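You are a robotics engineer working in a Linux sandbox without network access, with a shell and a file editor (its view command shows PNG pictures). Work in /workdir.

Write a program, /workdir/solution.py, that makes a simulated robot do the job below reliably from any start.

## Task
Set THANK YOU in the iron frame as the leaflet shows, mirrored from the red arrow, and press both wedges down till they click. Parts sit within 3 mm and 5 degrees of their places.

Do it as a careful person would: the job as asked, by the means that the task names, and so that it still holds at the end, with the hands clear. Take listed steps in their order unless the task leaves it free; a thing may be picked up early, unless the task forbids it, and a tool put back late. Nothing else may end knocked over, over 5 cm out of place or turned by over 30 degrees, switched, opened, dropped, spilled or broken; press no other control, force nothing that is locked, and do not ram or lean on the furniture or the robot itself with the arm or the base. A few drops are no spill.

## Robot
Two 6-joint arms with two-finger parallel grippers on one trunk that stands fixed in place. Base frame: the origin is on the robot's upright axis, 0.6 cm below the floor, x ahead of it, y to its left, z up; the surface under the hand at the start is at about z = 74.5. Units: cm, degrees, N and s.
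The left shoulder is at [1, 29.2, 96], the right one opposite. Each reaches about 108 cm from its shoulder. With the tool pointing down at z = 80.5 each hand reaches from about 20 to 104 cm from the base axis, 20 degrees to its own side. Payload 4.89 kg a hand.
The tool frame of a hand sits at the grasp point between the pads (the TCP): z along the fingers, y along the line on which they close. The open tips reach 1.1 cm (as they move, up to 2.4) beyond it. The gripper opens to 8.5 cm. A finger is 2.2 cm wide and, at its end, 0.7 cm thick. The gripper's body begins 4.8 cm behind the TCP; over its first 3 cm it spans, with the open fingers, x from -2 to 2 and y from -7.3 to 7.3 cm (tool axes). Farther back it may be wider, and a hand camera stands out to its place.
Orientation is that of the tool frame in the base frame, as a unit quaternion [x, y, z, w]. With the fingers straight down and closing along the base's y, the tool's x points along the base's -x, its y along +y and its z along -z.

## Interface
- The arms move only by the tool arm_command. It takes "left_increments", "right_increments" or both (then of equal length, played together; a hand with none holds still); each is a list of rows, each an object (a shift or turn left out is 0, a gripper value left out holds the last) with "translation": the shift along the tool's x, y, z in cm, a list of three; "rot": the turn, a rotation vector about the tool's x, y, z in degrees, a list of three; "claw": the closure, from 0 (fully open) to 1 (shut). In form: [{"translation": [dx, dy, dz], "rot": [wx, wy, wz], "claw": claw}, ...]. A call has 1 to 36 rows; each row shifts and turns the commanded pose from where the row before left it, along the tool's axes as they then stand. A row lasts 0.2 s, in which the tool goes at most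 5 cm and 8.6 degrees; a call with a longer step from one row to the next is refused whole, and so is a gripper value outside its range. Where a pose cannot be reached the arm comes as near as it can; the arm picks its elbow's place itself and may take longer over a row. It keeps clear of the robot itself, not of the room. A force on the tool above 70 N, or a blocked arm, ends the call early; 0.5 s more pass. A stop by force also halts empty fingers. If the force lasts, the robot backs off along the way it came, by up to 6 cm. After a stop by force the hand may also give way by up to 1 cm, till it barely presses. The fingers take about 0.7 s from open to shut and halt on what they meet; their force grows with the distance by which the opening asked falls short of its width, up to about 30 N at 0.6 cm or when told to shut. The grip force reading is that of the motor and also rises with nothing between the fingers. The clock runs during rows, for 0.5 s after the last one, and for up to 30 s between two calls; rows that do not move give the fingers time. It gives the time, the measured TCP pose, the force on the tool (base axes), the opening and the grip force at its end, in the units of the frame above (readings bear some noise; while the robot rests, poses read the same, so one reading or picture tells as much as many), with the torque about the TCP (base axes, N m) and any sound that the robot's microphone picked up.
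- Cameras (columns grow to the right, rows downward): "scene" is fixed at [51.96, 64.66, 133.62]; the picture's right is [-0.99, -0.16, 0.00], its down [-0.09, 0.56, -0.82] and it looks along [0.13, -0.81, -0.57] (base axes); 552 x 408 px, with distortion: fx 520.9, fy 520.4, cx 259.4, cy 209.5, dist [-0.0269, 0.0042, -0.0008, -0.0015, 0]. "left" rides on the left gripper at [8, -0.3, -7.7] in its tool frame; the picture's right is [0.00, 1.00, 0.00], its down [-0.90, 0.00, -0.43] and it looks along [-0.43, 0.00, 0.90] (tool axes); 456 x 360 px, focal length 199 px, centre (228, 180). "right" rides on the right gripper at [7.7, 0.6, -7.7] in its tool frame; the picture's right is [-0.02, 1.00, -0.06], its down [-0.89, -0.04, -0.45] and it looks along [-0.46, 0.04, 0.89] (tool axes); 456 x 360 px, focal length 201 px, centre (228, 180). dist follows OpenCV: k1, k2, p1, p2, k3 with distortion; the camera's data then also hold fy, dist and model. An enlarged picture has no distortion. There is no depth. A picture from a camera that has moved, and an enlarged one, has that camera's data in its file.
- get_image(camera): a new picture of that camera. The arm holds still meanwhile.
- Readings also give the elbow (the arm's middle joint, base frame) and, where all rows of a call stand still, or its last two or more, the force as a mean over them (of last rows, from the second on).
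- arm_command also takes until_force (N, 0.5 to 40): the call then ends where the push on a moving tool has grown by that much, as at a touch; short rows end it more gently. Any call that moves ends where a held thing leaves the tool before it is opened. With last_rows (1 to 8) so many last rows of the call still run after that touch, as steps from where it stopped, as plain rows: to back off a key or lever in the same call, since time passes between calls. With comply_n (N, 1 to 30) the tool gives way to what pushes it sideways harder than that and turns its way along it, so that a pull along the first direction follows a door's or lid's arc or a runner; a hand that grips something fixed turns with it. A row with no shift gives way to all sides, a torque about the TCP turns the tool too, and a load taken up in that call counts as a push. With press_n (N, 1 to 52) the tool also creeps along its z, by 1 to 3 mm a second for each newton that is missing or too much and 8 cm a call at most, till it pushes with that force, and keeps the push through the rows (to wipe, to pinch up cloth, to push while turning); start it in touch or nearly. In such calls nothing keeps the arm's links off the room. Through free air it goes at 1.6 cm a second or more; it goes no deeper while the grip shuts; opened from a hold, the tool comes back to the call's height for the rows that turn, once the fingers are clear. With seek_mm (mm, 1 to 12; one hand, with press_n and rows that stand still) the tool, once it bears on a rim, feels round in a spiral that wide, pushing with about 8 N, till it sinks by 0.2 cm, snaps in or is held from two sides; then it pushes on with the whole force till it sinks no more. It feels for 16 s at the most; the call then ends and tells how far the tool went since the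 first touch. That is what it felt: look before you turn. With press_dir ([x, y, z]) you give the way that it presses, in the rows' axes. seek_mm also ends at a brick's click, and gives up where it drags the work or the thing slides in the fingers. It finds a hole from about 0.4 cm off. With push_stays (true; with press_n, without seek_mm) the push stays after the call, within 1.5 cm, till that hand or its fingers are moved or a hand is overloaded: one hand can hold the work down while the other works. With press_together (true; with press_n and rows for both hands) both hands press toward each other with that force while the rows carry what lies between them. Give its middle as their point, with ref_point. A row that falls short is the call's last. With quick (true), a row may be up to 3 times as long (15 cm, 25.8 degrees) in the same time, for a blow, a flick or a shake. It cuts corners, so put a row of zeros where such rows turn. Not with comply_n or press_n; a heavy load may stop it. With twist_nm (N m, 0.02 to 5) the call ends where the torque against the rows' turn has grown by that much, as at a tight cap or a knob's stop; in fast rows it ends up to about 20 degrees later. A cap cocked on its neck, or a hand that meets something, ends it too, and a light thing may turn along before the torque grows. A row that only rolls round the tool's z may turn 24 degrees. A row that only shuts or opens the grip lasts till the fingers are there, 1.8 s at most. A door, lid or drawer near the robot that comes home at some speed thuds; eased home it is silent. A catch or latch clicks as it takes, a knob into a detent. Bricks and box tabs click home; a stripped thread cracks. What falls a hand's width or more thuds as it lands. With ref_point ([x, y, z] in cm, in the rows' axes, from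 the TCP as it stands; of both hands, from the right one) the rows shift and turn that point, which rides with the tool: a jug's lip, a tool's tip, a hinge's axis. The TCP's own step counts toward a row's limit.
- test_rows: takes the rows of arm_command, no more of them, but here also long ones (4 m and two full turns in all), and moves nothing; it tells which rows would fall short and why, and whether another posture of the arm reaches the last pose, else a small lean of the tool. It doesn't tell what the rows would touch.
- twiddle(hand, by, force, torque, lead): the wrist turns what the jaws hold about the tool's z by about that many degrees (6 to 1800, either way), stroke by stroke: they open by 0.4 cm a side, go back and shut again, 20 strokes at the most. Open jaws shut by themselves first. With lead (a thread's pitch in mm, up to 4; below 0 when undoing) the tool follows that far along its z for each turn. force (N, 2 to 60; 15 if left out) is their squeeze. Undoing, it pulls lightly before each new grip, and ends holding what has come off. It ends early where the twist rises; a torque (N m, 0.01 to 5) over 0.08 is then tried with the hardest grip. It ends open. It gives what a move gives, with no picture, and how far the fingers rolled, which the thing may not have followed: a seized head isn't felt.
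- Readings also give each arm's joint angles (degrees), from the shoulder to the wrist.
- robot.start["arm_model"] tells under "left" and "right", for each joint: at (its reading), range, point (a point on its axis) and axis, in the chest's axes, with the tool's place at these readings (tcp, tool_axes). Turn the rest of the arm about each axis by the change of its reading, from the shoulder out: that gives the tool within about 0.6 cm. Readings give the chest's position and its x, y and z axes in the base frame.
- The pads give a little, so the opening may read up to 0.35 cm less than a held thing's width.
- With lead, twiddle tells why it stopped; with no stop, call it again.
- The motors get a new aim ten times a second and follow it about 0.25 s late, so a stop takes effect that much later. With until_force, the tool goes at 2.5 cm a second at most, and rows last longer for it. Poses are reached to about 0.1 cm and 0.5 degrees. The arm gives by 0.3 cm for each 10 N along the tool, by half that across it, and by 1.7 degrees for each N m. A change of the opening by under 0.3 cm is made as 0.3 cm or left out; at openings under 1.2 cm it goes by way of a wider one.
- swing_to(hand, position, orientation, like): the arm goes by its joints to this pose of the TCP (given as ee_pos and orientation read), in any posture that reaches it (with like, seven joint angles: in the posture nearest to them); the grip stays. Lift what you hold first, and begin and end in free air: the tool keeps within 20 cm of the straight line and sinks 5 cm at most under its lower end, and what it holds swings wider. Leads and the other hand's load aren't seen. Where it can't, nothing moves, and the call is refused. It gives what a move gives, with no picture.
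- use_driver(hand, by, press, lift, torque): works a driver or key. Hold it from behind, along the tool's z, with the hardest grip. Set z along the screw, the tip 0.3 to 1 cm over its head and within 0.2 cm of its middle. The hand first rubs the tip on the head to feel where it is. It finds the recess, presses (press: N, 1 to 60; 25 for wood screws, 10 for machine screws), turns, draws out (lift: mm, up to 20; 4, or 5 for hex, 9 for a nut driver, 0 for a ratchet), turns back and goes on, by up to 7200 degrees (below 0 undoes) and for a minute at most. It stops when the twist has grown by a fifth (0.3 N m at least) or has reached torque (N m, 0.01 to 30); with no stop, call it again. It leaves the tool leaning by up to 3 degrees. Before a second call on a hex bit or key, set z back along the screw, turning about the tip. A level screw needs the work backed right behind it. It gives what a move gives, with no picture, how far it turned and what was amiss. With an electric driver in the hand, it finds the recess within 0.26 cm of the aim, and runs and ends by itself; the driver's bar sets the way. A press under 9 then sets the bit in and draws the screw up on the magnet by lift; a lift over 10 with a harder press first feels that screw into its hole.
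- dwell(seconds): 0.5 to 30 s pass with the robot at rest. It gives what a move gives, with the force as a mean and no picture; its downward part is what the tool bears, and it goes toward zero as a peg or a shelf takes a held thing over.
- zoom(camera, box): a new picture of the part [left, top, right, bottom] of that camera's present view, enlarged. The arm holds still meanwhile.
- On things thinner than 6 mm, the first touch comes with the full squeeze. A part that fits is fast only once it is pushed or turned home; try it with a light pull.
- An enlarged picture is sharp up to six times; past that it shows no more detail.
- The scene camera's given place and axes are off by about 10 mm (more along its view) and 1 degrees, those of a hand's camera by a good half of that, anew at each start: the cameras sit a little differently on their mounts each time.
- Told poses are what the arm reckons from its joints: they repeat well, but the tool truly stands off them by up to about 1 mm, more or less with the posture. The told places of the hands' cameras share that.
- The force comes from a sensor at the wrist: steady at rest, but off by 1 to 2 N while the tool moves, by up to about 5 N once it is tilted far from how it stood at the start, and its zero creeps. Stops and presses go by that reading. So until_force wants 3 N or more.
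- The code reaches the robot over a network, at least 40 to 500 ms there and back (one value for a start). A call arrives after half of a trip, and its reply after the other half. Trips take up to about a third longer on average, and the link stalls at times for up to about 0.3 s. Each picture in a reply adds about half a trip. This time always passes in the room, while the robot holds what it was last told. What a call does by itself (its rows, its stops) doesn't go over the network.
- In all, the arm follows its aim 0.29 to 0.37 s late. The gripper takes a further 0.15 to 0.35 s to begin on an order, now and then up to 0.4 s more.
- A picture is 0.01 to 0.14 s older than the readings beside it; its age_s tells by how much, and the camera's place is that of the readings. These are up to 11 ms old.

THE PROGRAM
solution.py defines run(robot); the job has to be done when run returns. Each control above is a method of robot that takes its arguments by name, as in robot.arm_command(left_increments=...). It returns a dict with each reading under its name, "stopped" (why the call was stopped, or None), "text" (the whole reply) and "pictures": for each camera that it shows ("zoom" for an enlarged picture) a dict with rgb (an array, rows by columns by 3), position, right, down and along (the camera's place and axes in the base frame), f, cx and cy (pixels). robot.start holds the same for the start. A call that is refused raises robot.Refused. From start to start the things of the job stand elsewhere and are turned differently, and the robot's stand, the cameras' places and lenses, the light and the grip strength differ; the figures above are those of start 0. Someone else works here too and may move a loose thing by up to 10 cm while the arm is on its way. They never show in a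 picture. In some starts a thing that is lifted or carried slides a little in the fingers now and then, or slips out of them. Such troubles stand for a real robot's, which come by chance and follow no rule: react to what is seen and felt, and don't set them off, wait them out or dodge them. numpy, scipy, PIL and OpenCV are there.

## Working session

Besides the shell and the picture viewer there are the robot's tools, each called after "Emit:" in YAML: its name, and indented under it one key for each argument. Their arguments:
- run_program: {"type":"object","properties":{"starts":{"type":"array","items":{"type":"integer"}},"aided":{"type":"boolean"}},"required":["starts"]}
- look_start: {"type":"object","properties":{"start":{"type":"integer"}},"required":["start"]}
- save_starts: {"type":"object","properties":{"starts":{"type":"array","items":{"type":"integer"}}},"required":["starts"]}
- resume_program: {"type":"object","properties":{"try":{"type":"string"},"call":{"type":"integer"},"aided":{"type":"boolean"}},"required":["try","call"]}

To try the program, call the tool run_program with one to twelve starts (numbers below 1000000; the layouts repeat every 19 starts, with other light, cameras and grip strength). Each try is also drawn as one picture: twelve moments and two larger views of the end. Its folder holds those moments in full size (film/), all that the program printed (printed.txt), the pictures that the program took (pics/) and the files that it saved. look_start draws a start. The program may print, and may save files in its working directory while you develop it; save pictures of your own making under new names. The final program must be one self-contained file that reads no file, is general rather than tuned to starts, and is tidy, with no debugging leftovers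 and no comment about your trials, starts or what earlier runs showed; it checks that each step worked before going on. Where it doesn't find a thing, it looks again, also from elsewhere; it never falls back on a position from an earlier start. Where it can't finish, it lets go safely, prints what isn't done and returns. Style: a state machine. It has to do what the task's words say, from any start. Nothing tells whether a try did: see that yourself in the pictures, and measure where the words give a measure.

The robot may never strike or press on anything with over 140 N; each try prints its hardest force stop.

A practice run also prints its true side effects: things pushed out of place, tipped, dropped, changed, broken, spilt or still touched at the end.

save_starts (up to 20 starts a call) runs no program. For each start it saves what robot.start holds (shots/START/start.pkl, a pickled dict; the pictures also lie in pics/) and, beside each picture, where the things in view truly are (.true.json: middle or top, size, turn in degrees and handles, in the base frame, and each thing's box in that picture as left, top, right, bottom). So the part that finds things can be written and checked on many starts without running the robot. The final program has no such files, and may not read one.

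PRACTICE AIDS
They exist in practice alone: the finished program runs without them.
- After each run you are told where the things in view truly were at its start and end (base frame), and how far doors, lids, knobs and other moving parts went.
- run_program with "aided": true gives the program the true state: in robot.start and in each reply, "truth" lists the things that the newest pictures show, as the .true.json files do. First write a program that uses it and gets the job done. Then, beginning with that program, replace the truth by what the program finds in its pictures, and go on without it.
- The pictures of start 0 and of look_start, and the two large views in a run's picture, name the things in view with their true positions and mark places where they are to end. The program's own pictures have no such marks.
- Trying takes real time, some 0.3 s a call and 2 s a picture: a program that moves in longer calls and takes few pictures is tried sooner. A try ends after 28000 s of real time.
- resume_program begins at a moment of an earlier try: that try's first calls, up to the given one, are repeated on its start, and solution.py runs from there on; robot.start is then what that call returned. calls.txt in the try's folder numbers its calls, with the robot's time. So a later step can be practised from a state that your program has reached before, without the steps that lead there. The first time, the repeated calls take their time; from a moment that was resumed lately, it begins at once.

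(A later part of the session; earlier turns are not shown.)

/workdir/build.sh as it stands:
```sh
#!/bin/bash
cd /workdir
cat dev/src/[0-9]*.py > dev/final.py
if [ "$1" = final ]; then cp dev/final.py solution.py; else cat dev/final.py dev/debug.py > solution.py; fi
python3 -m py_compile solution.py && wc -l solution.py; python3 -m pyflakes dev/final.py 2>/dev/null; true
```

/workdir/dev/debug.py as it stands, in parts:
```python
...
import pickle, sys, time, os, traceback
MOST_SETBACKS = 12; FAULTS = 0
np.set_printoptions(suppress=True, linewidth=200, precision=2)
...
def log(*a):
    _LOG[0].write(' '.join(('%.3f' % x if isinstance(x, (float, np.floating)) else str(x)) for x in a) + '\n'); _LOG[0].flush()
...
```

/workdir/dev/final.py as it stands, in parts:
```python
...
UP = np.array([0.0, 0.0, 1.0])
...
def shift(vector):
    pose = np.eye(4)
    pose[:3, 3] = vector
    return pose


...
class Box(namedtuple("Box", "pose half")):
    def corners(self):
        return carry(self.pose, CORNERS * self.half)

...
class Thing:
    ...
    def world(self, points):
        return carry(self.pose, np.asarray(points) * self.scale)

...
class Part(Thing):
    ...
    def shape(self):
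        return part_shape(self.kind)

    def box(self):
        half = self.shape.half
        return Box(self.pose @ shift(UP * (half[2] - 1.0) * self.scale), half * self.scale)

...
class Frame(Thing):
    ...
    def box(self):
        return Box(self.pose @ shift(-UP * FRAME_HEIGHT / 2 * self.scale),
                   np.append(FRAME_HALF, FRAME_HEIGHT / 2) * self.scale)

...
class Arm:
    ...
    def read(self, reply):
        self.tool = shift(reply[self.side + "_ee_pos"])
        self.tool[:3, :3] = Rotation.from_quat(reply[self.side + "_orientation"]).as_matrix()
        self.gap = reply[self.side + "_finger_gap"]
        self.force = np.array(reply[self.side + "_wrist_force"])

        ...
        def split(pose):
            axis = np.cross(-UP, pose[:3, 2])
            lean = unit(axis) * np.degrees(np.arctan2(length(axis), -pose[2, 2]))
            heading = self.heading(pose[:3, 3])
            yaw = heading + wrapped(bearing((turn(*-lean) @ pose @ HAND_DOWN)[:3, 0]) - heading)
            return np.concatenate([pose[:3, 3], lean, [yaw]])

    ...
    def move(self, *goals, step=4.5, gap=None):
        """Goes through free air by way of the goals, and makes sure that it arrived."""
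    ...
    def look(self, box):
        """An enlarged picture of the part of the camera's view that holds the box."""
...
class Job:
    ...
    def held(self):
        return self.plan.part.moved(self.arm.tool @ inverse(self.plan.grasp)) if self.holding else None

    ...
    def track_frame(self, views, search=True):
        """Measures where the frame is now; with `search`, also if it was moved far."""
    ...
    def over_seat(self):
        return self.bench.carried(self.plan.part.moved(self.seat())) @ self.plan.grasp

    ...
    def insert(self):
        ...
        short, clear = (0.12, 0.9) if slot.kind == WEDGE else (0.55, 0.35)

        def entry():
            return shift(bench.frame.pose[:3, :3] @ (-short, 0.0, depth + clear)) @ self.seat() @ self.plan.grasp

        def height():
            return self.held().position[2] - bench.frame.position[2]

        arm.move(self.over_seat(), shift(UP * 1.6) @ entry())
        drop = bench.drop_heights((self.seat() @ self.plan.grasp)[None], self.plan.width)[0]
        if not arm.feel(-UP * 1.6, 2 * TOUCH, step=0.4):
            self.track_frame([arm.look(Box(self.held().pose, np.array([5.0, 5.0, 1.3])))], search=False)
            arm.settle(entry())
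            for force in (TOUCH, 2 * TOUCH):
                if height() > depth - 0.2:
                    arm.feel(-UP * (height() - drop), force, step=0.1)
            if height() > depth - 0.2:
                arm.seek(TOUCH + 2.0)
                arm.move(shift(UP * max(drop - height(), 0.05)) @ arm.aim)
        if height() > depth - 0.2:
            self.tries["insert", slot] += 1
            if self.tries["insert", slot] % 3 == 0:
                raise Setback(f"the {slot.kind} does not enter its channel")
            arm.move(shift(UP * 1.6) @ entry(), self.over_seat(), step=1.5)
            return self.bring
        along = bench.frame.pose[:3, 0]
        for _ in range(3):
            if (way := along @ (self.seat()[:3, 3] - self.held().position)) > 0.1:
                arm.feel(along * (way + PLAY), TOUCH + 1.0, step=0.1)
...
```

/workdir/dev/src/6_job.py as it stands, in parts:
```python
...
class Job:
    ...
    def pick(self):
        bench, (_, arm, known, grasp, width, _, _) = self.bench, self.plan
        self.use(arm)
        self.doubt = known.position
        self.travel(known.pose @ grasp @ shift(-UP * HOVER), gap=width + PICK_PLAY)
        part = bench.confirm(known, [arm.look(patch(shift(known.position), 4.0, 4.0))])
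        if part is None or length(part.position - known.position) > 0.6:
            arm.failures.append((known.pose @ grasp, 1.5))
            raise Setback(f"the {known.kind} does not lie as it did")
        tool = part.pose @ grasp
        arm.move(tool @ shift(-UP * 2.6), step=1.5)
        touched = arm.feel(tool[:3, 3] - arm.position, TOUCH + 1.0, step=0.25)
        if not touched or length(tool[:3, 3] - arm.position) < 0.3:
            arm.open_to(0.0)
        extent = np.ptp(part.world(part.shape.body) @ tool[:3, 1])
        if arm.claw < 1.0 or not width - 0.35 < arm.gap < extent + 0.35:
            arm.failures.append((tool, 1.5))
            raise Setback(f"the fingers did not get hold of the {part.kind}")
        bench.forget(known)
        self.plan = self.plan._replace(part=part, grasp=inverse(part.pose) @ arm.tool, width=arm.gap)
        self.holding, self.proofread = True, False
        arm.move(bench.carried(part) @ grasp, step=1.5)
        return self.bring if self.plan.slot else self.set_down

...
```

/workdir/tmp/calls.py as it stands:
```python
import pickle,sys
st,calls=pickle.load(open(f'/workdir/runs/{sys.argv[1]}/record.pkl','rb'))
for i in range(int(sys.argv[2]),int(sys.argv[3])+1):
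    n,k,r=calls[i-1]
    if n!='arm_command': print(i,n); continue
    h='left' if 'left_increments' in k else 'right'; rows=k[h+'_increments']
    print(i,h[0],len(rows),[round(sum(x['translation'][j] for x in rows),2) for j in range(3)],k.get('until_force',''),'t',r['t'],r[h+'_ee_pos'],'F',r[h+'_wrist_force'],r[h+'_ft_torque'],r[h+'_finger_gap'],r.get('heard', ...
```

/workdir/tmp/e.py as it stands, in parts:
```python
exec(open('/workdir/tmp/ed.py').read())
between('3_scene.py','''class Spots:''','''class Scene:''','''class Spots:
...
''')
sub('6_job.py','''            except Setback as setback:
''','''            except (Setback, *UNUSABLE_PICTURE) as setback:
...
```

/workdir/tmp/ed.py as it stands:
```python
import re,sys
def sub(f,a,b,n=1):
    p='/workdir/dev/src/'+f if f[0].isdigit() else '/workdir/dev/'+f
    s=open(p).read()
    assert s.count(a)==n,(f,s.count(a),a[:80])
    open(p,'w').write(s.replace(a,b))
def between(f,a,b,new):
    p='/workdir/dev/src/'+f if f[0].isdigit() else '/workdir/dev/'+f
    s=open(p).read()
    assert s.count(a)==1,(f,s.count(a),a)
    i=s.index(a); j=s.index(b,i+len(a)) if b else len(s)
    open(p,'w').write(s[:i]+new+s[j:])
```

Emit:
resume_program:
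  try: "025_start23"
  call: 359

```text
start 23: the program ran to its end; ended at 1866 s after 356 calls; force stops 0; side effects: none; picture: runs/027_start23/film.png
truly, at the start (base frame, cm): letter t block middle [61.3, -29.5, 75.6], turned 116.0 degrees; letter h block middle [76.4, 35.4, 75.6], turned 178.0 degrees; letter a block middle [75.5, -31.0, 75.6], turned 136.0 degrees; letter n block middle [54.7, 5.3, 75.6], turned -97.0 degrees; letter k block middle [81.0, -1.9, 75.2], turned -35.0 degrees; letter y block middle [81.9, 14.6, 75.2], turned -101.0 degrees; letter o block middle [61.1, -20.2, 75.6], turned 45.0 degrees; letter u block middle [50.2, 14.5, 74.8], turned 129.0 degrees; sprig block middle [58.9, 30.7, 75.6], turned 161.0 degrees; brass wedge middle [52.5, -2.9, 75.5], turned 1.0 degrees; brass wedge middle [81.6, -8.7, 74.6], turned -23.0 degrees; iron type frame middle [66.2, 4.9, 75.2], turned -93.0 degrees; letter l block middle [74.7, 20.8, 75.6], turned -88.0 degrees; green project board middle [65.8, 4.9, 74.1], turned -93.0 degrees; letter e block middle [65.3, -11.4, 75.6], turned -95.0 degrees; greeting leaflet middle [95.0, 2.9, 87.0], turned -92.0 degrees
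truly, at the end (base frame, cm): letter t block middle [68.5, -2.0, 76.1], turned -93.0 degrees; letter h block middle [68.7, 0.5, 76.1], turned 87.0 degrees; letter a block middle [68.8, 3.4, 76.1], turned -93.0 degrees; letter n block middle [69.0, 6.5, 76.1], turned -93.0 degrees; letter k block middle [69.2, 9.4, 76.1], turned -93.0 degrees; letter y block middle [63.3, -1.6, 76.1], turned -93.0 degrees; letter o block middle [63.5, 1.3, 76.1], turned -93.0 degrees; letter u block middle [63.1, -8.2, 75.8], turned 176.0 degrees; sprig block middle [58.9, 30.7, 75.6], turned 161.0 degrees; brass wedge middle [52.5, -2.9, 75.5], turned 1.0 degrees; brass wedge middle [81.6, -8.7, 74.6], turned -23.0 degrees
Setback in pick: the fingers did not get hold of the U
Setback in pick: the fingers did not get hold of the U
Setback in pick: the fingers did not get hold of the U
Setback in pick: the fingers did not get hold of the U
Setback in pick: the fingers did not get hold of the U
Setback in pick: the fingers did not get hold of the U
Setback in pick: the fingers did not get hold of the U
Setback in pick: the fingers did not get hold of the U
Setback in pick: the fingers did not get hold of the U
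Setback in pick: the fingers did not get hold of the U
Setback in pick: the fingers did not get hold of the U
Setback in pick: the fingers did not get hold of the U
Not done: the U is not in its place; the sprig is not in its place; the wedge is not in its place; the wedge is not in its place
```

```bash
cd /workdir; head -40 runs/027_start23/log.txt | cut -c1-170; python3 tmp/calls.py 027_start23 0 9
```

```text
[pick] #0 t=0 pic=0 cpu=3 U right 22.976 STOP [62.87 -8.33 75.79] [ 2.26 -0.    0.16] [-69.28  69.28 -69.28]
    mismatch rate U 0.042 q 0.827 pic 1 in frame [13.35 -2.75 -0.15]
    feel False way 2.43 went 2.38 F [-1.  -0.1 -0.4] 
PRINT Setback in pick: the fingers did not get hold of the U
[recover] #6 t=855 pic=1 cpu=4
    frame q 0.853 moved [-0.01 -0.01  0.  ] 0.086 pic 3
    recognise 2 wedge 0.129 0.001 [62.9  -8.35 75.34] tilt 90 pic 7
    recognise 2 U 0.073 0.018 [62.81 -8.38 75.82] tilt 90 pic 7
    recognise 3 wedge 0.123 0.002 [62.89 -8.32 75.34] tilt 90 pic 8
    recognise 3 U 0.065 0.017 [62.81 -8.37 75.82] tilt 90 pic 8
    recognise 4 wedge 0.145 0.007 [62.89 -8.31 75.32] tilt 90 pic 9
    recognise 4 U 0.074 0.032 [62.82 -8.36 75.79] tilt 90 pic 9
    recognise 2 E 0.061 0.124 [ 65.28 -11.72  75.41] tilt 0 pic 11
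[pick] #29 t=916 pic=11 cpu=22 U right 22.917 STOP [62.82 -8.36 75.79] [2.26 0.   0.16] [69.28 69.28 69.28]
    mismatch rate U 0.041 q 0.848 pic 12 in frame [13.37 -2.75 -0.17]
    feel False way 2.61 went 2.60 F [-0.3 -0.2  0.4] 
PRINT Setback in pick: the fingers did not get hold of the U
[recover] #34 t=932 pic=12 cpu=22
    frame q 0.847 moved [-0.02 -0.01 -0.01] 0.017 pic 14
    recognise 2 wedge 0.118 0.000 [62.95 -8.33 75.32] tilt 90 pic 18
    recognise 3 wedge 0.118 0.009 [62.95 -8.29 75.31] tilt 90 pic 19
    recognise 4 wedge 0.139 0.012 [62.95 -8.29 75.29] tilt 90 pic 20
    recognise 4 U 0.065 0.035 [62.87 -8.34 75.78] tilt 90 pic 20
    recognise 2 E 0.061 0.118 [ 65.27 -11.74  75.41] tilt 0 pic 22
[pick] #57 t=992 pic=22 cpu=39 U left 23.297 STOP [62.87 -8.34 75.78] [ 2.26 -0.    0.16] [-69.28  69.28 -69.28]
    mismatch rate U 0.034 q 0.902 pic 23 in frame [13.25 -2.71 -0.16]
    feel False way 2.69 went 2.62 F [-0.7 -0.9  1.7] 
PRINT Setback in pick: the fingers did not get hold of the U
[recover] #64 t=1016 pic=23 cpu=39
    frame q 0.973 moved [ 0.01  0.04 -0.01] -0.064 pic 25
    recognise 2 wedge 0.114 0.011 [62.92 -8.34 75.32] tilt 90 pic 29
    recognise 3 wedge 0.155 0.009 [62.92 -8.32 75.32] tilt 90 pic 30
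    recognise 3 U 0.051 0.024 [62.84 -8.37 75.78] tilt 90 pic 30
    recognise 4 wedge 0.166 0.017 [62.93 -8.31 75.28] tilt 90 pic 31
    recognise 4 U 0.067 0.034 [62.85 -8.36 75.76] tilt 90 pic 31
    recognise 2 E 0.066 0.122 [ 65.28 -11.75  75.42] tilt 0 pic 33
[pick] #88 t=1082 pic=33 cpu=57 U left 23.297 STOP [62.85 -8.36 75.76] [2.26 0.   0.16] [69.28 69.28 69.28]
    mismatch rate U 0.049 q 0.769 pic 34 in frame [13.36 -2.7  -0.19]
    feel False way 2.49 went 2.49 F [-1.6  0.1  0.7] 
PRINT Setback in pick: the fingers did not get hold of the U
0 r 15 [17.36, -41.09, -22.28]  t 1865.7 [38.77, -60.96, 107.82] F [0.3, -0.5, -1.1] [0.08, 0.04, 0.0] 8.53  
1 l 20 [-39.19, 65.46, -11.15]  t 843.7 [39.1, 61.0, 108.03] F [-1.1, -0.6, 0.8] [0.11, -0.15, -0.01] 8.53  
2 r 17 [32.38, 47.78, 25.48]  t 848.1 [62.84, -8.21, 82.39] F [-0.3, -0.1, 0.1] [0.04, -0.05, 0.0] 3.24  
3 zoom
4 r 4 [0.01, -0.06, 1.85]  t 850.4 [62.76, -8.26, 80.52] F [-0.1, -0.1, -0.2] [0.04, 0.0, 0.0] 3.24  
5 r 10 [-0.09, 0.16, 2.43] 5.0 t 853.4 [62.97, -8.28, 78.15] F [-1.0, -0.1, -0.4] [0.02, -0.14, 0.0] 3.24  
6 r 1 [0.0, 0.0, 0.0]  t 855.1 [62.96, -8.29, 78.06] F [-1.2, 0.0, 0.4] [0.01, -0.13, 0.01] 2.24  
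7 r 1 [0.0, 0.0, 0.0]  t 856.7 [62.96, -8.29, 78.06] F [-0.9, -0.6, 0.1] [0.09, -0.12, 0.0] 2.73  
8 r 5 [0.0, 0.0, -2.0]  t 858.6 [62.99, -8.26, 80.12] F [-0.8, 0.1, -0.6] [-0.01, -0.1, 0.0] 2.73  
9 r 6 [-0.01, -0.03, -4.93]  t 860.8 [62.95, -8.26, 85.05] F [-0.1, -0.1, -0.9] [0.04, -0.03, -0.02] 2.73  
```

```bash
cd /workdir; cat > tmp/e1.py <<'E'
exec(open('/workdir/tmp/ed.py').read())
sub('6_job.py','extent = np.ptp(part.world(part.shape.body) @ tool[:3, 1])','extent = np.ptp(part.box().corners() @ tool[:3, 1])')
E
python3 tmp/e1.py; python3 dev/mkresume.py 025_start23 118
```

```text
1861 solution.py
```

Emit:
resume_program:
  try: "025_start23"
  call: 359

```text
start 23: the program ran to its end; ended at 1303 s after 206 calls; force stops 0; side effects: none; picture: runs/028_start23/film.png
truly, at the start (base frame, cm): letter t block middle [61.3, -29.5, 75.6], turned 116.0 degrees; letter h block middle [76.4, 35.4, 75.6], turned 178.0 degrees; letter a block middle [75.5, -31.0, 75.6], turned 136.0 degrees; letter n block middle [54.7, 5.3, 75.6], turned -97.0 degrees; letter k block middle [81.0, -1.9, 75.2], turned -35.0 degrees; letter y block middle [81.9, 14.6, 75.2], turned -101.0 degrees; letter o block middle [61.1, -20.2, 75.6], turned 45.0 degrees; letter u block middle [50.2, 14.5, 74.8], turned 129.0 degrees; sprig block middle [58.9, 30.7, 75.6], turned 161.0 degrees; brass wedge middle [52.5, -2.9, 75.5], turned 1.0 degrees; brass wedge middle [81.6, -8.7, 74.6], turned -23.0 degrees; iron type frame middle [66.2, 4.9, 75.2], turned -93.0 degrees; letter l block middle [74.7, 20.8, 75.6], turned -88.0 degrees; green project board middle [65.8, 4.9, 74.1], turned -93.0 degrees; letter e block middle [65.3, -11.4, 75.6], turned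 -95.0 degrees; greeting leaflet middle [95.0, 2.9, 87.0], turned -92.0 degrees
truly, at the end (base frame, cm): letter t block middle [69.0, -2.3, 76.1], turned -92.0 degrees; letter h block middle [69.0, 0.2, 76.1], turned 88.0 degrees; letter a block middle [69.1, 3.1, 76.1], turned -92.0 degrees; letter n block middle [69.2, 6.2, 76.1], turned -92.0 degrees; letter k block middle [69.3, 9.1, 76.1], turned -91.0 degrees; letter y block middle [63.7, -2.0, 76.1], turned -92.0 degrees; letter o block middle [63.8, 0.9, 76.1], turned -92.0 degrees; letter u block middle [63.9, 3.9, 76.1], turned -92.0 degrees; sprig block middle [63.9, 8.0, 76.1], turned -92.0 degrees; brass wedge middle [69.3, 11.4, 76.0], turned -91.0 degrees; brass wedge middle [64.1, 11.5, 76.0], turned -92.0 degrees
Setback in check_seat: the U does not seem to sit in its place
THANK YOU is set, and both wedges have clicked.
```

```bash
cd /workdir; head -60 runs/028_start23/log.txt | cut -c1-170
```

```text
[pick] #0 t=0 pic=0 cpu=3 U right 22.976 STOP [62.87 -8.33 75.79] [ 2.26 -0.    0.16] [-69.28  69.28 -69.28]
    mismatch rate U 0.040 q 0.829 pic 1 in frame [13.34 -2.76 -0.16]
    feel False way 2.46 went 2.54 F [-0.4  0.1  0.4] 
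[set_down] #8 t=859 pic=1 cpu=3
    mismatch measure_grasp U 0.061 q 0.414 pic 2 in frame [15.21 -7.56  4.69]
    mismatch measure_grasp U 0.075 q 0.453 pic 2 in frame [15.21 -7.57  4.69]
    mismatch measure_grasp U 0.053 q 0.453 pic 2 in frame [15.21 -7.55  4.68]
    mismatch measure_grasp U 0.072 q 0.476 pic 2 in frame [15.21 -7.57  4.69]
    mismatch measure_grasp U 0.132 q 0.379 pic 2 in frame [15.22 -7.63  4.62]
    mismatch measure_grasp U 0.052 q 0.597 pic 2 in frame [15.11 -7.45  4.75]
    mismatch measure_grasp U 0.456 q 0.000 pic 2 in frame [15.22 -6.98  4.09]
    mismatch measure_grasp U 0.063 q 0.500 pic 2 in frame [15.12 -7.28  4.93]
    mismatch measure_grasp U 0.067 q 0.500 pic 2 in frame [15.15 -7.26  4.95]
    mismatch measure_grasp U 0.081 q 0.525 pic 2 in frame [15.15 -7.25  4.96]
    mismatch measure_grasp U 0.059 q 0.600 pic 2 in frame [15.21 -7.57  4.68]
    mismatch measure_grasp U 0.114 q 0.440 pic 2 in frame [15.18 -7.02  5.22]
    mismatch measure_grasp U 0.084 q 0.506 pic 2 in frame [15.14 -7.17  5.05]
    mismatch measure_grasp U 0.130 q 0.407 pic 2 in frame [15.22 -7.47  4.95]
    mismatch measure_grasp U 0.118 q 0.439 pic 2 in frame [15.22 -7.54  4.82]
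    mismatch measure_grasp U 0.128 q 0.434 pic 2 in frame [15.22 -7.52  4.87]
    mismatch measure_grasp U 0.063 q 0.471 pic 2 in frame [15.21 -7.58  4.69]
    mismatch measure_grasp U 0.146 q 0.346 pic 2 in frame [15.22 -7.38  5.12]
    mismatch measure_grasp U 0.489 q 0.000 pic 2 in frame [15.23 -6.96  4.09]
    grasp change [ 0.08 -0.13 -0.06] [-0.   -6.86 -0.34] gap 2.24/2.24
    feel False way 2.20 went 2.22 F [-0.8  0.   0.2] 
    feel True way 1.10 went 0.66 F [-0.9 -0.2  0.1] 
[pick] #15 t=878 pic=2 cpu=5 U right 14.225 STOP [57.91 -9.88 75.82] [ 1.24 -0.    2.16] [ -46.59   -0.   -173.87]
    mismatch rate U 0.077 q 0.844 pic 3 in frame [15.16 -7.56 -0.21]
    feel False way 2.63 went 2.69 F [ 0.6 -0.1  0. ] 
[set_down] #22 t=899 pic=3 cpu=5
    mismatch measure_grasp U 0.023 q 0.929 pic 4 in frame [15.22 -7.44  4.19]
    grasp change [ 0.05 -0.03 -0.03] [ 0.    0.02 -0.32] gap 3.24/3.24
    feel False way 2.20 went 2.19 F [ 0.1 -0.3  0. ] 
    feel True way 1.10 went 0.68 F [-0.3 -0.4  0.4] 
[pick] #29 t=917 pic=4 cpu=5 U right 3.409 slot [57.91 -9.88 75.44] [-0.    0.    2.19] [0. 0. 0.]
    mismatch rate U 0.080 q 0.895 pic 5 in frame [15.09 -7.46 -0.52]
    feel False way 2.57 went 2.55 F [-0.1 -1.1  0. ] 
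[bring] #35 t=933 pic=5 cpu=6
    mismatch measure_grasp U 0.031 q 0.915 pic 6 in frame [10.   -2.6   4.27]
    grasp change [-0.02 -0.08 -0.  ] [-0.    0.   -0.02] gap 3.24/3.24
    frame q 0.875 moved [-0.02 -0.02 -0.01] -0.014 pic 7
[insert] #38 t=936 pic=7 cpu=6
    feel False way 1.60 went 1.62 F [-0.8  0.1 -0.2] [-0.59  0.04  1.39]
    frame q 0.921 moved [ 0.01 -0.01 -0.03] 0.037 pic 8
    settle 2 [ 0.04 -0.01 -0.  ] [-0.08 -0.04  0.01]
    feel True way 1.06 went 0.29 F [-0.8  0.   0.3] [-0.58 -0.01  1.02]
    feel True way 0.77 went 0.02 F [-0.7  0.1 -0.3] [-0.59 -0.02  1.  ]
      press 6.000 [63.86, 4.9, 78.34] [-1.8, -1.1, -0.1]
      #46 {'stopped': 'stopped in row 2 (right hand): it sank and bears again, or is held from two sides; the commanded 
    feel False way 0.55 went 0.49 F [-2.7  1.2  0. ] [-0.05  0.22  0.24]
[check_seat] #50 t=963 pic=8 cpu=6
    mismatch rate U 0.063 q 0.950 pic 9 in frame [ 0.69 -2.37  0.02]
    seated U False [0.05 0.26 0.02] [-0.    0.    1.86]
PRINT Setback in check_seat: the U does not seem to sit in its place
[recover] #51 t=963 pic=9 cpu=6
    frame q 0.815 moved [ 0.34  0.25 -0.01] 1.794 pic 11
    recognise 2 U 0.036 0.195 [63.88  4.25 75.93] tilt 0 pic 15
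    seated U False [-0.32  0.01  0.  ] [-0.    0.   -0.32]
[pick] #64 t=989 pic=15 cpu=13 U left 6.189 slot [63.88  4.25 75.93] [-0.    0.    2.49] [0. 0. 0.]
    mismatch rate U 0.061 q 0.927 pic 16 in frame [ 0.18 -2.61  0.02]
```

```bash
cd /workdir; cat > tmp/rim.py <<'E'
import glob,re,sys
n=0;hit=0
for f in sorted(sum((glob.glob(f'/workdir/runs/{p}/log.txt') for p in sys.argv[1:]),[])):
    L=open(f).read().split('\n')
    for i,l in enumerate(L):
        if l.startswith('    settle'):
            n+=1
            m=re.findall(r'\[([^\]]*)\]',L[i+1])
            if 'feel' in L[i+1] and float(m[-1].split()[2])>0.8:
                hit+=1; kind=next(x for x in L[i::-1] if x.startswith('[pick]')).split()[5:7]
                print(f.split('/')[-2],kind,L[i-1].strip()); print('\n'.join(x[:120] for x in L[i:i+5]))
print(n,hit)
E
python3 tmp/rim.py '017*' '018*' '02*'
```

```text
017_start11 ['A', 'left'] frame q 0.942 moved [-0.04  0.04  0.  ] 0.105 pic 67
    settle 5 [ 0.05  0.07 -0.04] [-0.16  0.14  0.2 ]
    feel True way 1.15 went 0.32 F [ 0.  -1.1  0.4] [-0.59  0.05  1.06]
      press 6.000 [76.47, 4.18, 77.96] [1.0, 0.0, 1.6]
      #175 {'stopped': 'stopped in row 2 (left hand): it sank and bears again, or is held from two sides; the commanded 
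    feel False way 0.61 went 0.63 F [-1.1  0.   0.7] [0.06 0.03 0.22]
017_start11 ['K', 'left'] frame q 0.852 moved [ 0.05 -0.01  0.  ] -0.171 pic 77
    settle 1 [-0.01  0.    0.03] [-0.1   0.09  0.32]
    feel True way 1.10 went 0.24 F [ 0.  -0.5  1.1] [-0.54  0.01  1.07]
      press 6.000 [75.92, 10.79, 77.98] [0.5, -0.8, 2.2]
      #217 {'stopped': 'stopped in row 2 (left hand): it sank and bears again, or is held from two sides; the commanded 
    feel False way 0.63 went 0.58 F [ 0.2 -0.3 -0.1] [-0.02 -0.07  0.21]
017_start13 ['sprig', 'left'] frame q 0.893 moved [-0.09 -0.08 -0.03] -0.109 pic 115
    settle 3 [-0.1  -0.01 -0.01] [-0.    0.01  0.32]
    feel True way 1.42 went 0.34 F [ 0.3  0.2 -0.6] [-0.54  0.05  1.1 ]
      press 6.000 [55.51, 17.6, 78.05] [0.6, 0.7, -0.1]
      #355 {'stopped': 'stopped in row 2 (left hand): it sank and bears again, or is held from two sides; the commanded 
    feel False way 0.91 went 0.91 F [ 0.6  0.4 -0.8] [ 0.03 -0.02 -0.02]
017_start15 ['U', 'left'] frame q 0.885 moved [0.   0.01 0.01] 0.116 pic 89
    settle 5 [-0.03 -0.08  0.01] [ 0.26  0.15 -0.28]
    feel True way 1.12 went 0.32 F [0.3 0.4 0.5] [-0.58  0.06  1.03]
      press 6.000 [58.04, 9.26, 78.34] [-0.1, 0.0, 1.1]
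      #272 {'stopped': 'stopped in row 2 (left hand): it sank and bears again, or is held from two sides; the commanded 
    feel False way 0.61 went 0.61 F [-0.1  0.1  0.6] [ 0.03 -0.01  0.26]
017_start16 ['wedge', 'left'] frame q 0.903 moved [ 0.    0.07 -0.01] 0.063 pic 114
    settle 4 [-0.01  0.02 -0.05] [-0.18  0.04 -0.06]
    feel True way 1.61 went 0.81 F [-0.9  0.  -1. ] [-0.15 -0.    1.15]
      press 6.000 [78.43, 24.04, 79.4] [-3.3, -6.7, 5.5]
      #357 {'the left tool went since the first touch': [-0.14, 0.22, 0.01]}
    feel True way 0.40 went 0.01 F [-0.6 -0.2  0.4] [-0.37 -0.11  0.3 ]
017_start18 ['H', 'right'] frame q 0.858 moved [ 0.01 -0.03  0.02] -0.076 pic 59
    settle 5 [ 0.02  0.05 -0.02] [-0.05  0.41 -0.35]
    feel True way 1.02 went 0.45 F [0.5 0.4 0.8] [-0.59  0.02  0.92]
      press 6.000 [73.27, -27.85, 78.66] [-0.5, 0.7, 1.3]
      #144 {'stopped': 'stopped in row 2 (right hand): it sank and bears again, or is held from two sides; the commanded
    feel False way 0.32 went 0.34 F [0.9 0.  0. ] [ 0.05 -0.3   0.4 ]
017_start18 ['K', 'right'] frame q 0.887 moved [-0.03 -0.01  0.02] 0.023 pic 80
    settle 3 [-0.07  0.    0.  ] [-0.27 -0.25 -0.1 ]
    feel True way 1.19 went 0.44 F [ 0.8 -0.1 -0.1] [-0.48 -0.02  0.93]
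      press 6.000 [75.22, -19.25, 78.44] [0.6, 0.1, 1.5]
      #218 {'stopped': 'stopped in row 2 (right hand): it sank and bears again, or is held from two sides; the commanded
    feel False way 0.47 went 0.42 F [ 0.1  0.5 -0.6] [-0.03  0.    0.22]
017_start18 ['U', 'right'] frame q 0.847 moved [0.07 0.01 0.01] 0.034 pic 95
    settle 5 [0.04 0.   0.03] [ 0.21  0.17 -0.15]
    feel True way 1.07 went 0.38 F [0.4 0.3 0.1] [-0.61 -0.01  0.96]
      press 6.000 [68.65, -23.56, 78.45] [0.3, 2.0, 4.0]
      #284 {'the right tool went since the first touch': [0.06, -0.03, 0.0]}
    feel False way 0.60 went 0.65 F [-0.1  1.6  2.4] [0.08 0.06 0.12]
017_start18 ['sprig', 'right'] frame q 0.927 moved [-0.09 -0.02  0.02] -0.084 pic 100
    settle 4 [0.04 0.02 0.02] [-0.12  0.03 -0.05]
    feel True way 1.06 went 0.38 F [-0.1  0.5 -0.2] [-0.59 -0.    0.97]
      press 6.000 [69.09, -20.37, 78.47] [0.5, 0.8, 0.4]
      #308 {'stopped': 'stopped in row 2 (right hand): it sank and bears again, or is held from two sides; the commanded
    feel False way 0.46 went 0.45 F [ 0.7  0.  -0.4] [ 0.01 -0.09  0.33]
018_start26 ['T', 'right'] frame q 0.887 moved [-0.01 -0.02  0.  ] 0.207 pic 54
    settle 3 [ 0.06 -0.   -0.02] [ 0.08  0.15 -0.2 ]
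    feel True way 1.07 went 0.35 F [ 0.9 -0.5 -0.4] [-0.63  0.12  1.11]
      press 6.000 [72.43, -3.09, 78.62] [1.8, 2.4, 5.6]
      #122 {'the right tool went since the first touch': [0.22, -0.31, 0.0]}
    feel True way 0.35 went 0.28 F [ 0.8 -0.3  2.1] [-0.04  0.21  0.31]
018_start28 ['K', 'left'] frame q 0.900 moved [ 0.01 -0.01  0.03] -0.011 pic 95
    settle 1 [-0.02 -0.02  0.04] [-0.07  0.09  0.24]
    feel True way 0.99 went 0.29 F [-0.2  0.5 -0.1] [-0.56  0.    0.98]
      press 6.000 [64.92, 16.36, 78.71] [-6.5, 4.9, 6.9]
      #264 {'the left tool went since the first touch': [0.16, 0.18, 0.0]}
    feel False way 0.71 went 0.68 F [-2.1  2.4  3.1] [0.01 0.25 0.18]
018_start28 ['Y', 'left'] frame q 0.874 moved [ 0.02 -0.01  0.03] 0.039 pic 106
    settle 4 [-0.04 -0.01  0.04] [0.04 0.06 0.23]
    feel True way 0.91 went 0.34 F [-0.4  0.2  0.2] [-0.59  0.02  0.92]
      press 6.000 [60.01, 4.39, 78.73] [-5.7, 1.1, 7.8]
      #300 {'the left tool went since the first touch': [-0.03, 0.25, 0.0]}
    feel True way 0.85 went 0.22 F [-2.9 -0.9  3.1] [-0.61  0.03  0.24]
018_start29 ['H', 'left'] frame q 0.892 moved [ 0.    0.04 -0.03] -0.096 pic 62
    settle 4 [ 0.01 -0.01  0.  ] [-0.01  0.08  0.15]
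    feel True way 1.13 went 0.40 F [ 0.8  0.6 -0.4] [-0.6  -0.05  0.92]
      press 6.000 [70.12, 12.9, 78.65] [4.8, -2.5, 4.8]
      #153 {'the left tool went since the first touch': [-0.67, 0.23, 0.02]}
    feel True way 0.96 went 0.39 F [ 3.6 -0.8  1.6] [-0.54 -0.71  0.11]
018_start30 ['K', 'left'] frame q 0.911 moved [0.05 0.02 0.02] -0.186 pic 97
    settle 5 [-0.05  0.   -0.04] [ 0.17  0.03 -0.02]
    feel True way 1.19 went 0.31 F [ 0.7 -0.4  1.7] [-0.62  0.01  1.07]
      press 6.000 [75.9, 10.97, 77.94] [0.6, -0.2, 1.5]
      #295 {'stopped': 'stopped in row 2 (left hand): it sank and bears again, or is held from two sides; the commanded 
    feel False way 0.68 went 0.71 F [ 0.7 -0.6  0.9] [ 0.06 -0.08  0.2 ]
018_start30 ['wedge', 'right'] frame q 0.866 moved [-0.06 -0.04  0.01] 0.008 pic 130
    settle 3 [ 0.01 -0.01 -0.04] [0.21 0.21 0.19]
    feel True way 1.56 went 0.83 F [-0.8 -0.7  0.6] [-0.16  0.03  1.1 ]
      press 6.000 [70.44, 12.16, 78.02] [-0.7, -0.4, 0.8]
      #435 {'stopped': 'stopped in row 2 (right hand): it sank and bears again, or is held from two sides; the commanded
    feel False way 0.15 went 0.08 F [-0.8  0.4 -0.6] [-0.04 -0.01  0.38]
018_start36 ['A', 'right'] frame q 0.851 moved [ 0.05 -0.02  0.02] 0.178 pic 64
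    settle 5 [ 0.03  0.04 -0.  ] [-0.06 -0.17 -0.24]
    feel True way 1.12 went 0.32 F [-0.3  0.5  0.6] [-0.57  0.03  1.1 ]
      press 6.000 [72.81, -17.43, 79.52] [0.1, 0.1, 0.7]
      #160 {'stopped': 'stopped in row 2 (right hand): it sank and bears again, or is held from two sides; the commanded
    feel False way 0.58 went 0.54 F [0.4 2.6 0.4] [-0.01 -0.08  0.28]
024_start22 ['A', 'right'] frame q 0.875 moved [-0.01  0.01  0.01] 0.030 pic 67
    settle 5 [-0.09  0.03  0.07] [-0.13 -0.17  0.03]
    feel True way 1.00 went 0.24 F [0.1 0.2 0.4] [-0.47 -0.01  0.99]
    feel False way 0.77 went 0.80 F [ 0.4 -0.3  0.3] [-0.48 -0.03  0.19]
    feel False way 0.51 went 0.54 F [-1.4  0.5  0.2] [ 0.07 -0.03  0.17]
[check_seat] #179 t=412 pic=67 cpu=45
024_start22 ['O', 'left'] frame q 0.846 moved [-0.06  0.02 -0.02] -0.018 pic 155
    settle 2 [-0.03 -0.    0.01] [-0.03  0.1   0.14]
    feel True way 1.00 went 0.31 F [ 0.4  0.5 -0.1] [-0.54 -0.    0.98]
    feel False way 0.69 went 0.72 F [-0.1  0.9  0. ] [-0.54 -0.    0.26]
    feel False way 0.57 went 0.52 F [ 0.   1.  -0.5] [-0.01 -0.01  0.26]
[check_seat] #492 t=1138 pic=155 cpu=114
024_start23 ['T', 'right'] frame q 0.911 moved [ 0.   -0.03  0.  ] 0.109 pic 54
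    settle 0 [ 0.01 -0.01  0.09] [-0.19 -0.26 -0.05]
    feel True way 0.94 went 0.23 F [0.6 0.  0. ] [-0.59  0.01  0.98]
    feel False way 0.72 went 0.58 F [3.1 0.  1.7] [-0.58 -0.    0.4 ]
    feel False way 0.61 went 0.52 F [5.3 2.5 0. ] [-0.07  0.    0.34]
[check_seat] #125 t=313 pic=54 cpu=29
024_start31 ['Y', 'right'] frame q 0.945 moved [ 0.01  0.01 -0.  ] -0.047 pic 113
    settle 5 [-0.04 -0.02  0.02] [-0.05 -0.01  0.02]
    feel True way 1.26 went 0.30 F [-0.2  0.6  0.1] [-0.58 -0.01  0.99]
    feel False way 0.96 went 0.99 F [-0.1  0.2  1.7] [-0.63  0.03 -0.  ]
    feel False way 0.66 went 0.69 F [-0.1  0.6  0.2] [0.07 0.02 0.02]
[check_seat] #324 t=614 pic=113 cpu=49
025_start23 ['H', 'right'] frame q 0.898 moved [ 0.04 -0.01  0.  ] 0.186 pic 70
    settle 2 [-0.01  0.01 -0.01] [ 0.32 -0.16 -0.18]
    feel True way 1.14 went 0.35 F [-0.3 -0.1 -0.3] [-0.53 -0.02  0.97]
    feel False way 0.79 went 0.74 F [-0.6 -0.9  0.1] [-0.52 -0.03  0.23]
    feel False way 0.55 went 0.50 F [-2.1  1.1  0.3] [-0.04  0.    0.23]
[check_seat] #190 t=477 pic=70 cpu=46
025_start23 ['Y', 'left'] frame q 0.879 moved [ 0.02 -0.01 -0.05] 0.015 pic 101
    settle 2 [-0.11  0.    0.01] [0.08 0.02 0.11]
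    feel True way 1.13 went 0.29 F [-1.5 -0.5  0.8] [-0.5   0.05  1.01]
    feel True way 0.85 went 0.03 F [-1.1  0.   0.7] [-0.49  0.03  0.99]
      press 6.000 [63.34, -1.01, 78.35] [-1.3, -0.1, 1.4]
      #307 {'stopped': 'stopped in row 2 (left hand): it sank and bears again, or is held from two sides; the commanded 
025_start24 ['T', 'right'] frame q 0.911 moved [0.01 0.01 0.04] 0.080 pic 57
    settle 5 [-0.02  0.04  0.01] [-0.03  0.08  0.12]
    feel True way 1.01 went 0.40 F [0. 0. 0.] [-0.54  0.03  0.92]
    feel False way 0.61 went 0.61 F [-0.9 -0.4  0.5] [-0.55  0.03  0.31]
    feel False way 0.58 went 0.55 F [1.  3.8 0.8] [-0.01  0.02  0.29]
[check_seat] #131 t=322 pic=57 cpu=62
025_start24 ['U', 'right'] frame q 0.905 moved [ 0.02  0.02 -0.01] -0.032 pic 139
    settle 5 [-0.02 -0.08 -0.07] [ 0.26  0.02 -0.2 ]
    feel True way 1.15 went 0.37 F [ 0.6 -0.5  0.4] [-0.56  0.08  1.03]
    feel True way 0.78 went 0.02 F [ 0.  -0.2  1. ] [-0.58  0.1   1.03]
      press 6.000 [49.16, -38.57, 77.75] [-0.4, -0.3, 0.6]
      #435 {'stopped': 'stopped in row 2 (right hand): it sank and bears again, or is held from two sides; the commanded
025_start25 ['H', 'left'] frame q 0.685 moved [-0.04  0.01  0.04] 0.077 pic 59
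    settle 3 [-0.02  0.    0.  ] [0.04 0.09 0.02]
    feel True way 1.29 went 0.34 F [0.3 0.7 0. ] [ 0.51 -0.07  1.04]
    feel True way 0.96 went 0.03 F [-0.5  0.2  0.5] [ 0.5  -0.05  1.02]
      press 6.000 [75.6, 6.53, 78.25] [0.5, 0.4, 0.0]
      #144 {'stopped': 'stopped in row 2 (left hand): it sank and bears again, or is held from two sides; the commanded 
025_start25 ['A', 'left'] frame q 0.851 moved [ 0. -0. -0.] 0.142 pic 75
    settle 5 [-0.05  0.03  0.05] [ 0.03 -0.15 -0.08]
    feel True way 1.13 went 0.27 F [ 0.   0.  -0.3] [-0.49  0.02  1.05]
    feel True way 0.86 went 0.06 F [ 0.6  0.4 -0.4] [-0.5   0.01  1.  ]
      press 6.000 [75.1, 8.92, 78.27] [0.6, -0.1, 0.8]
      #209 {'stopped': 'stopped in row 2 (left hand): it sank and bears again, or is held from two sides; the commanded 
028_start23 ['U', 'right'] frame q 0.921 moved [ 0.01 -0.01 -0.03] 0.037 pic 8
    settle 2 [ 0.04 -0.01 -0.  ] [-0.08 -0.04  0.01]
    feel True way 1.06 went 0.29 F [-0.8  0.   0.3] [-0.58 -0.01  1.02]
    feel True way 0.77 went 0.02 F [-0.7  0.1 -0.3] [-0.59 -0.02  1.  ]
      press 6.000 [63.86, 4.9, 78.34] [-1.8, -1.1, -0.1]
      #46 {'stopped': 'stopped in row 2 (right hand): it sank and bears again, or is held from two sides; the commanded 
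028_start23 ['wedge', 'left'] frame q 0.883 moved [-0.08  0.01  0.01] 0.075 pic 31
    settle 4 [-0.06  0.01  0.01] [-0.12 -0.04  0.34]
    feel True way 1.57 went 0.80 F [-1.2  0.3  1.5] [-0.05  0.06  1.05]
    feel True way 0.77 went 0.00 F [-0.9  0.1  1.3] [-0.05  0.06  1.05]
      press 6.000 [69.37, 12.22, 78.39] [-1.4, 0.1, 1.7]
      #127 {'stopped': 'stopped in row 2 (left hand): it sank and bears again, or is held from two sides; the commanded 
253 28
```

```bash
cd /workdir; cat > tmp/e1.py <<'E'
exec(open('/workdir/tmp/ed.py').read())
sub('6_job.py','''            self.track_frame([arm.look(Box(self.held().pose, np.array([5.0, 5.0, 1.3])))], search=False)
            arm.settle''','''            measure_channel()
            arm.settle''')
sub('6_job.py','''        arm.move(self.over_seat(), shift(UP * 1.6) @ entry())
''','''        def measure_channel():
            self.track_frame([arm.look(Box(self.held().pose, np.array([5.0, 5.0, 1.3])))], search=False)

        arm.move(self.over_seat(), shift(UP * 1.6) @ entry())
''')
sub('6_job.py','''                arm.move(shift(UP * max(drop - height(), 0.05)) @ arm.aim)
''','''                arm.move(shift(UP * max(drop - height(), 0.05)) @ arm.aim)
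                measure_channel()
''')
E
python3 tmp/e1.py; sed -i 's/FAULTS = 0/FAULTS = 3/' dev/debug.py; ./build.sh; cp dev/final.py dev/versions/v029.py
```

```text
1865 solution.py
```

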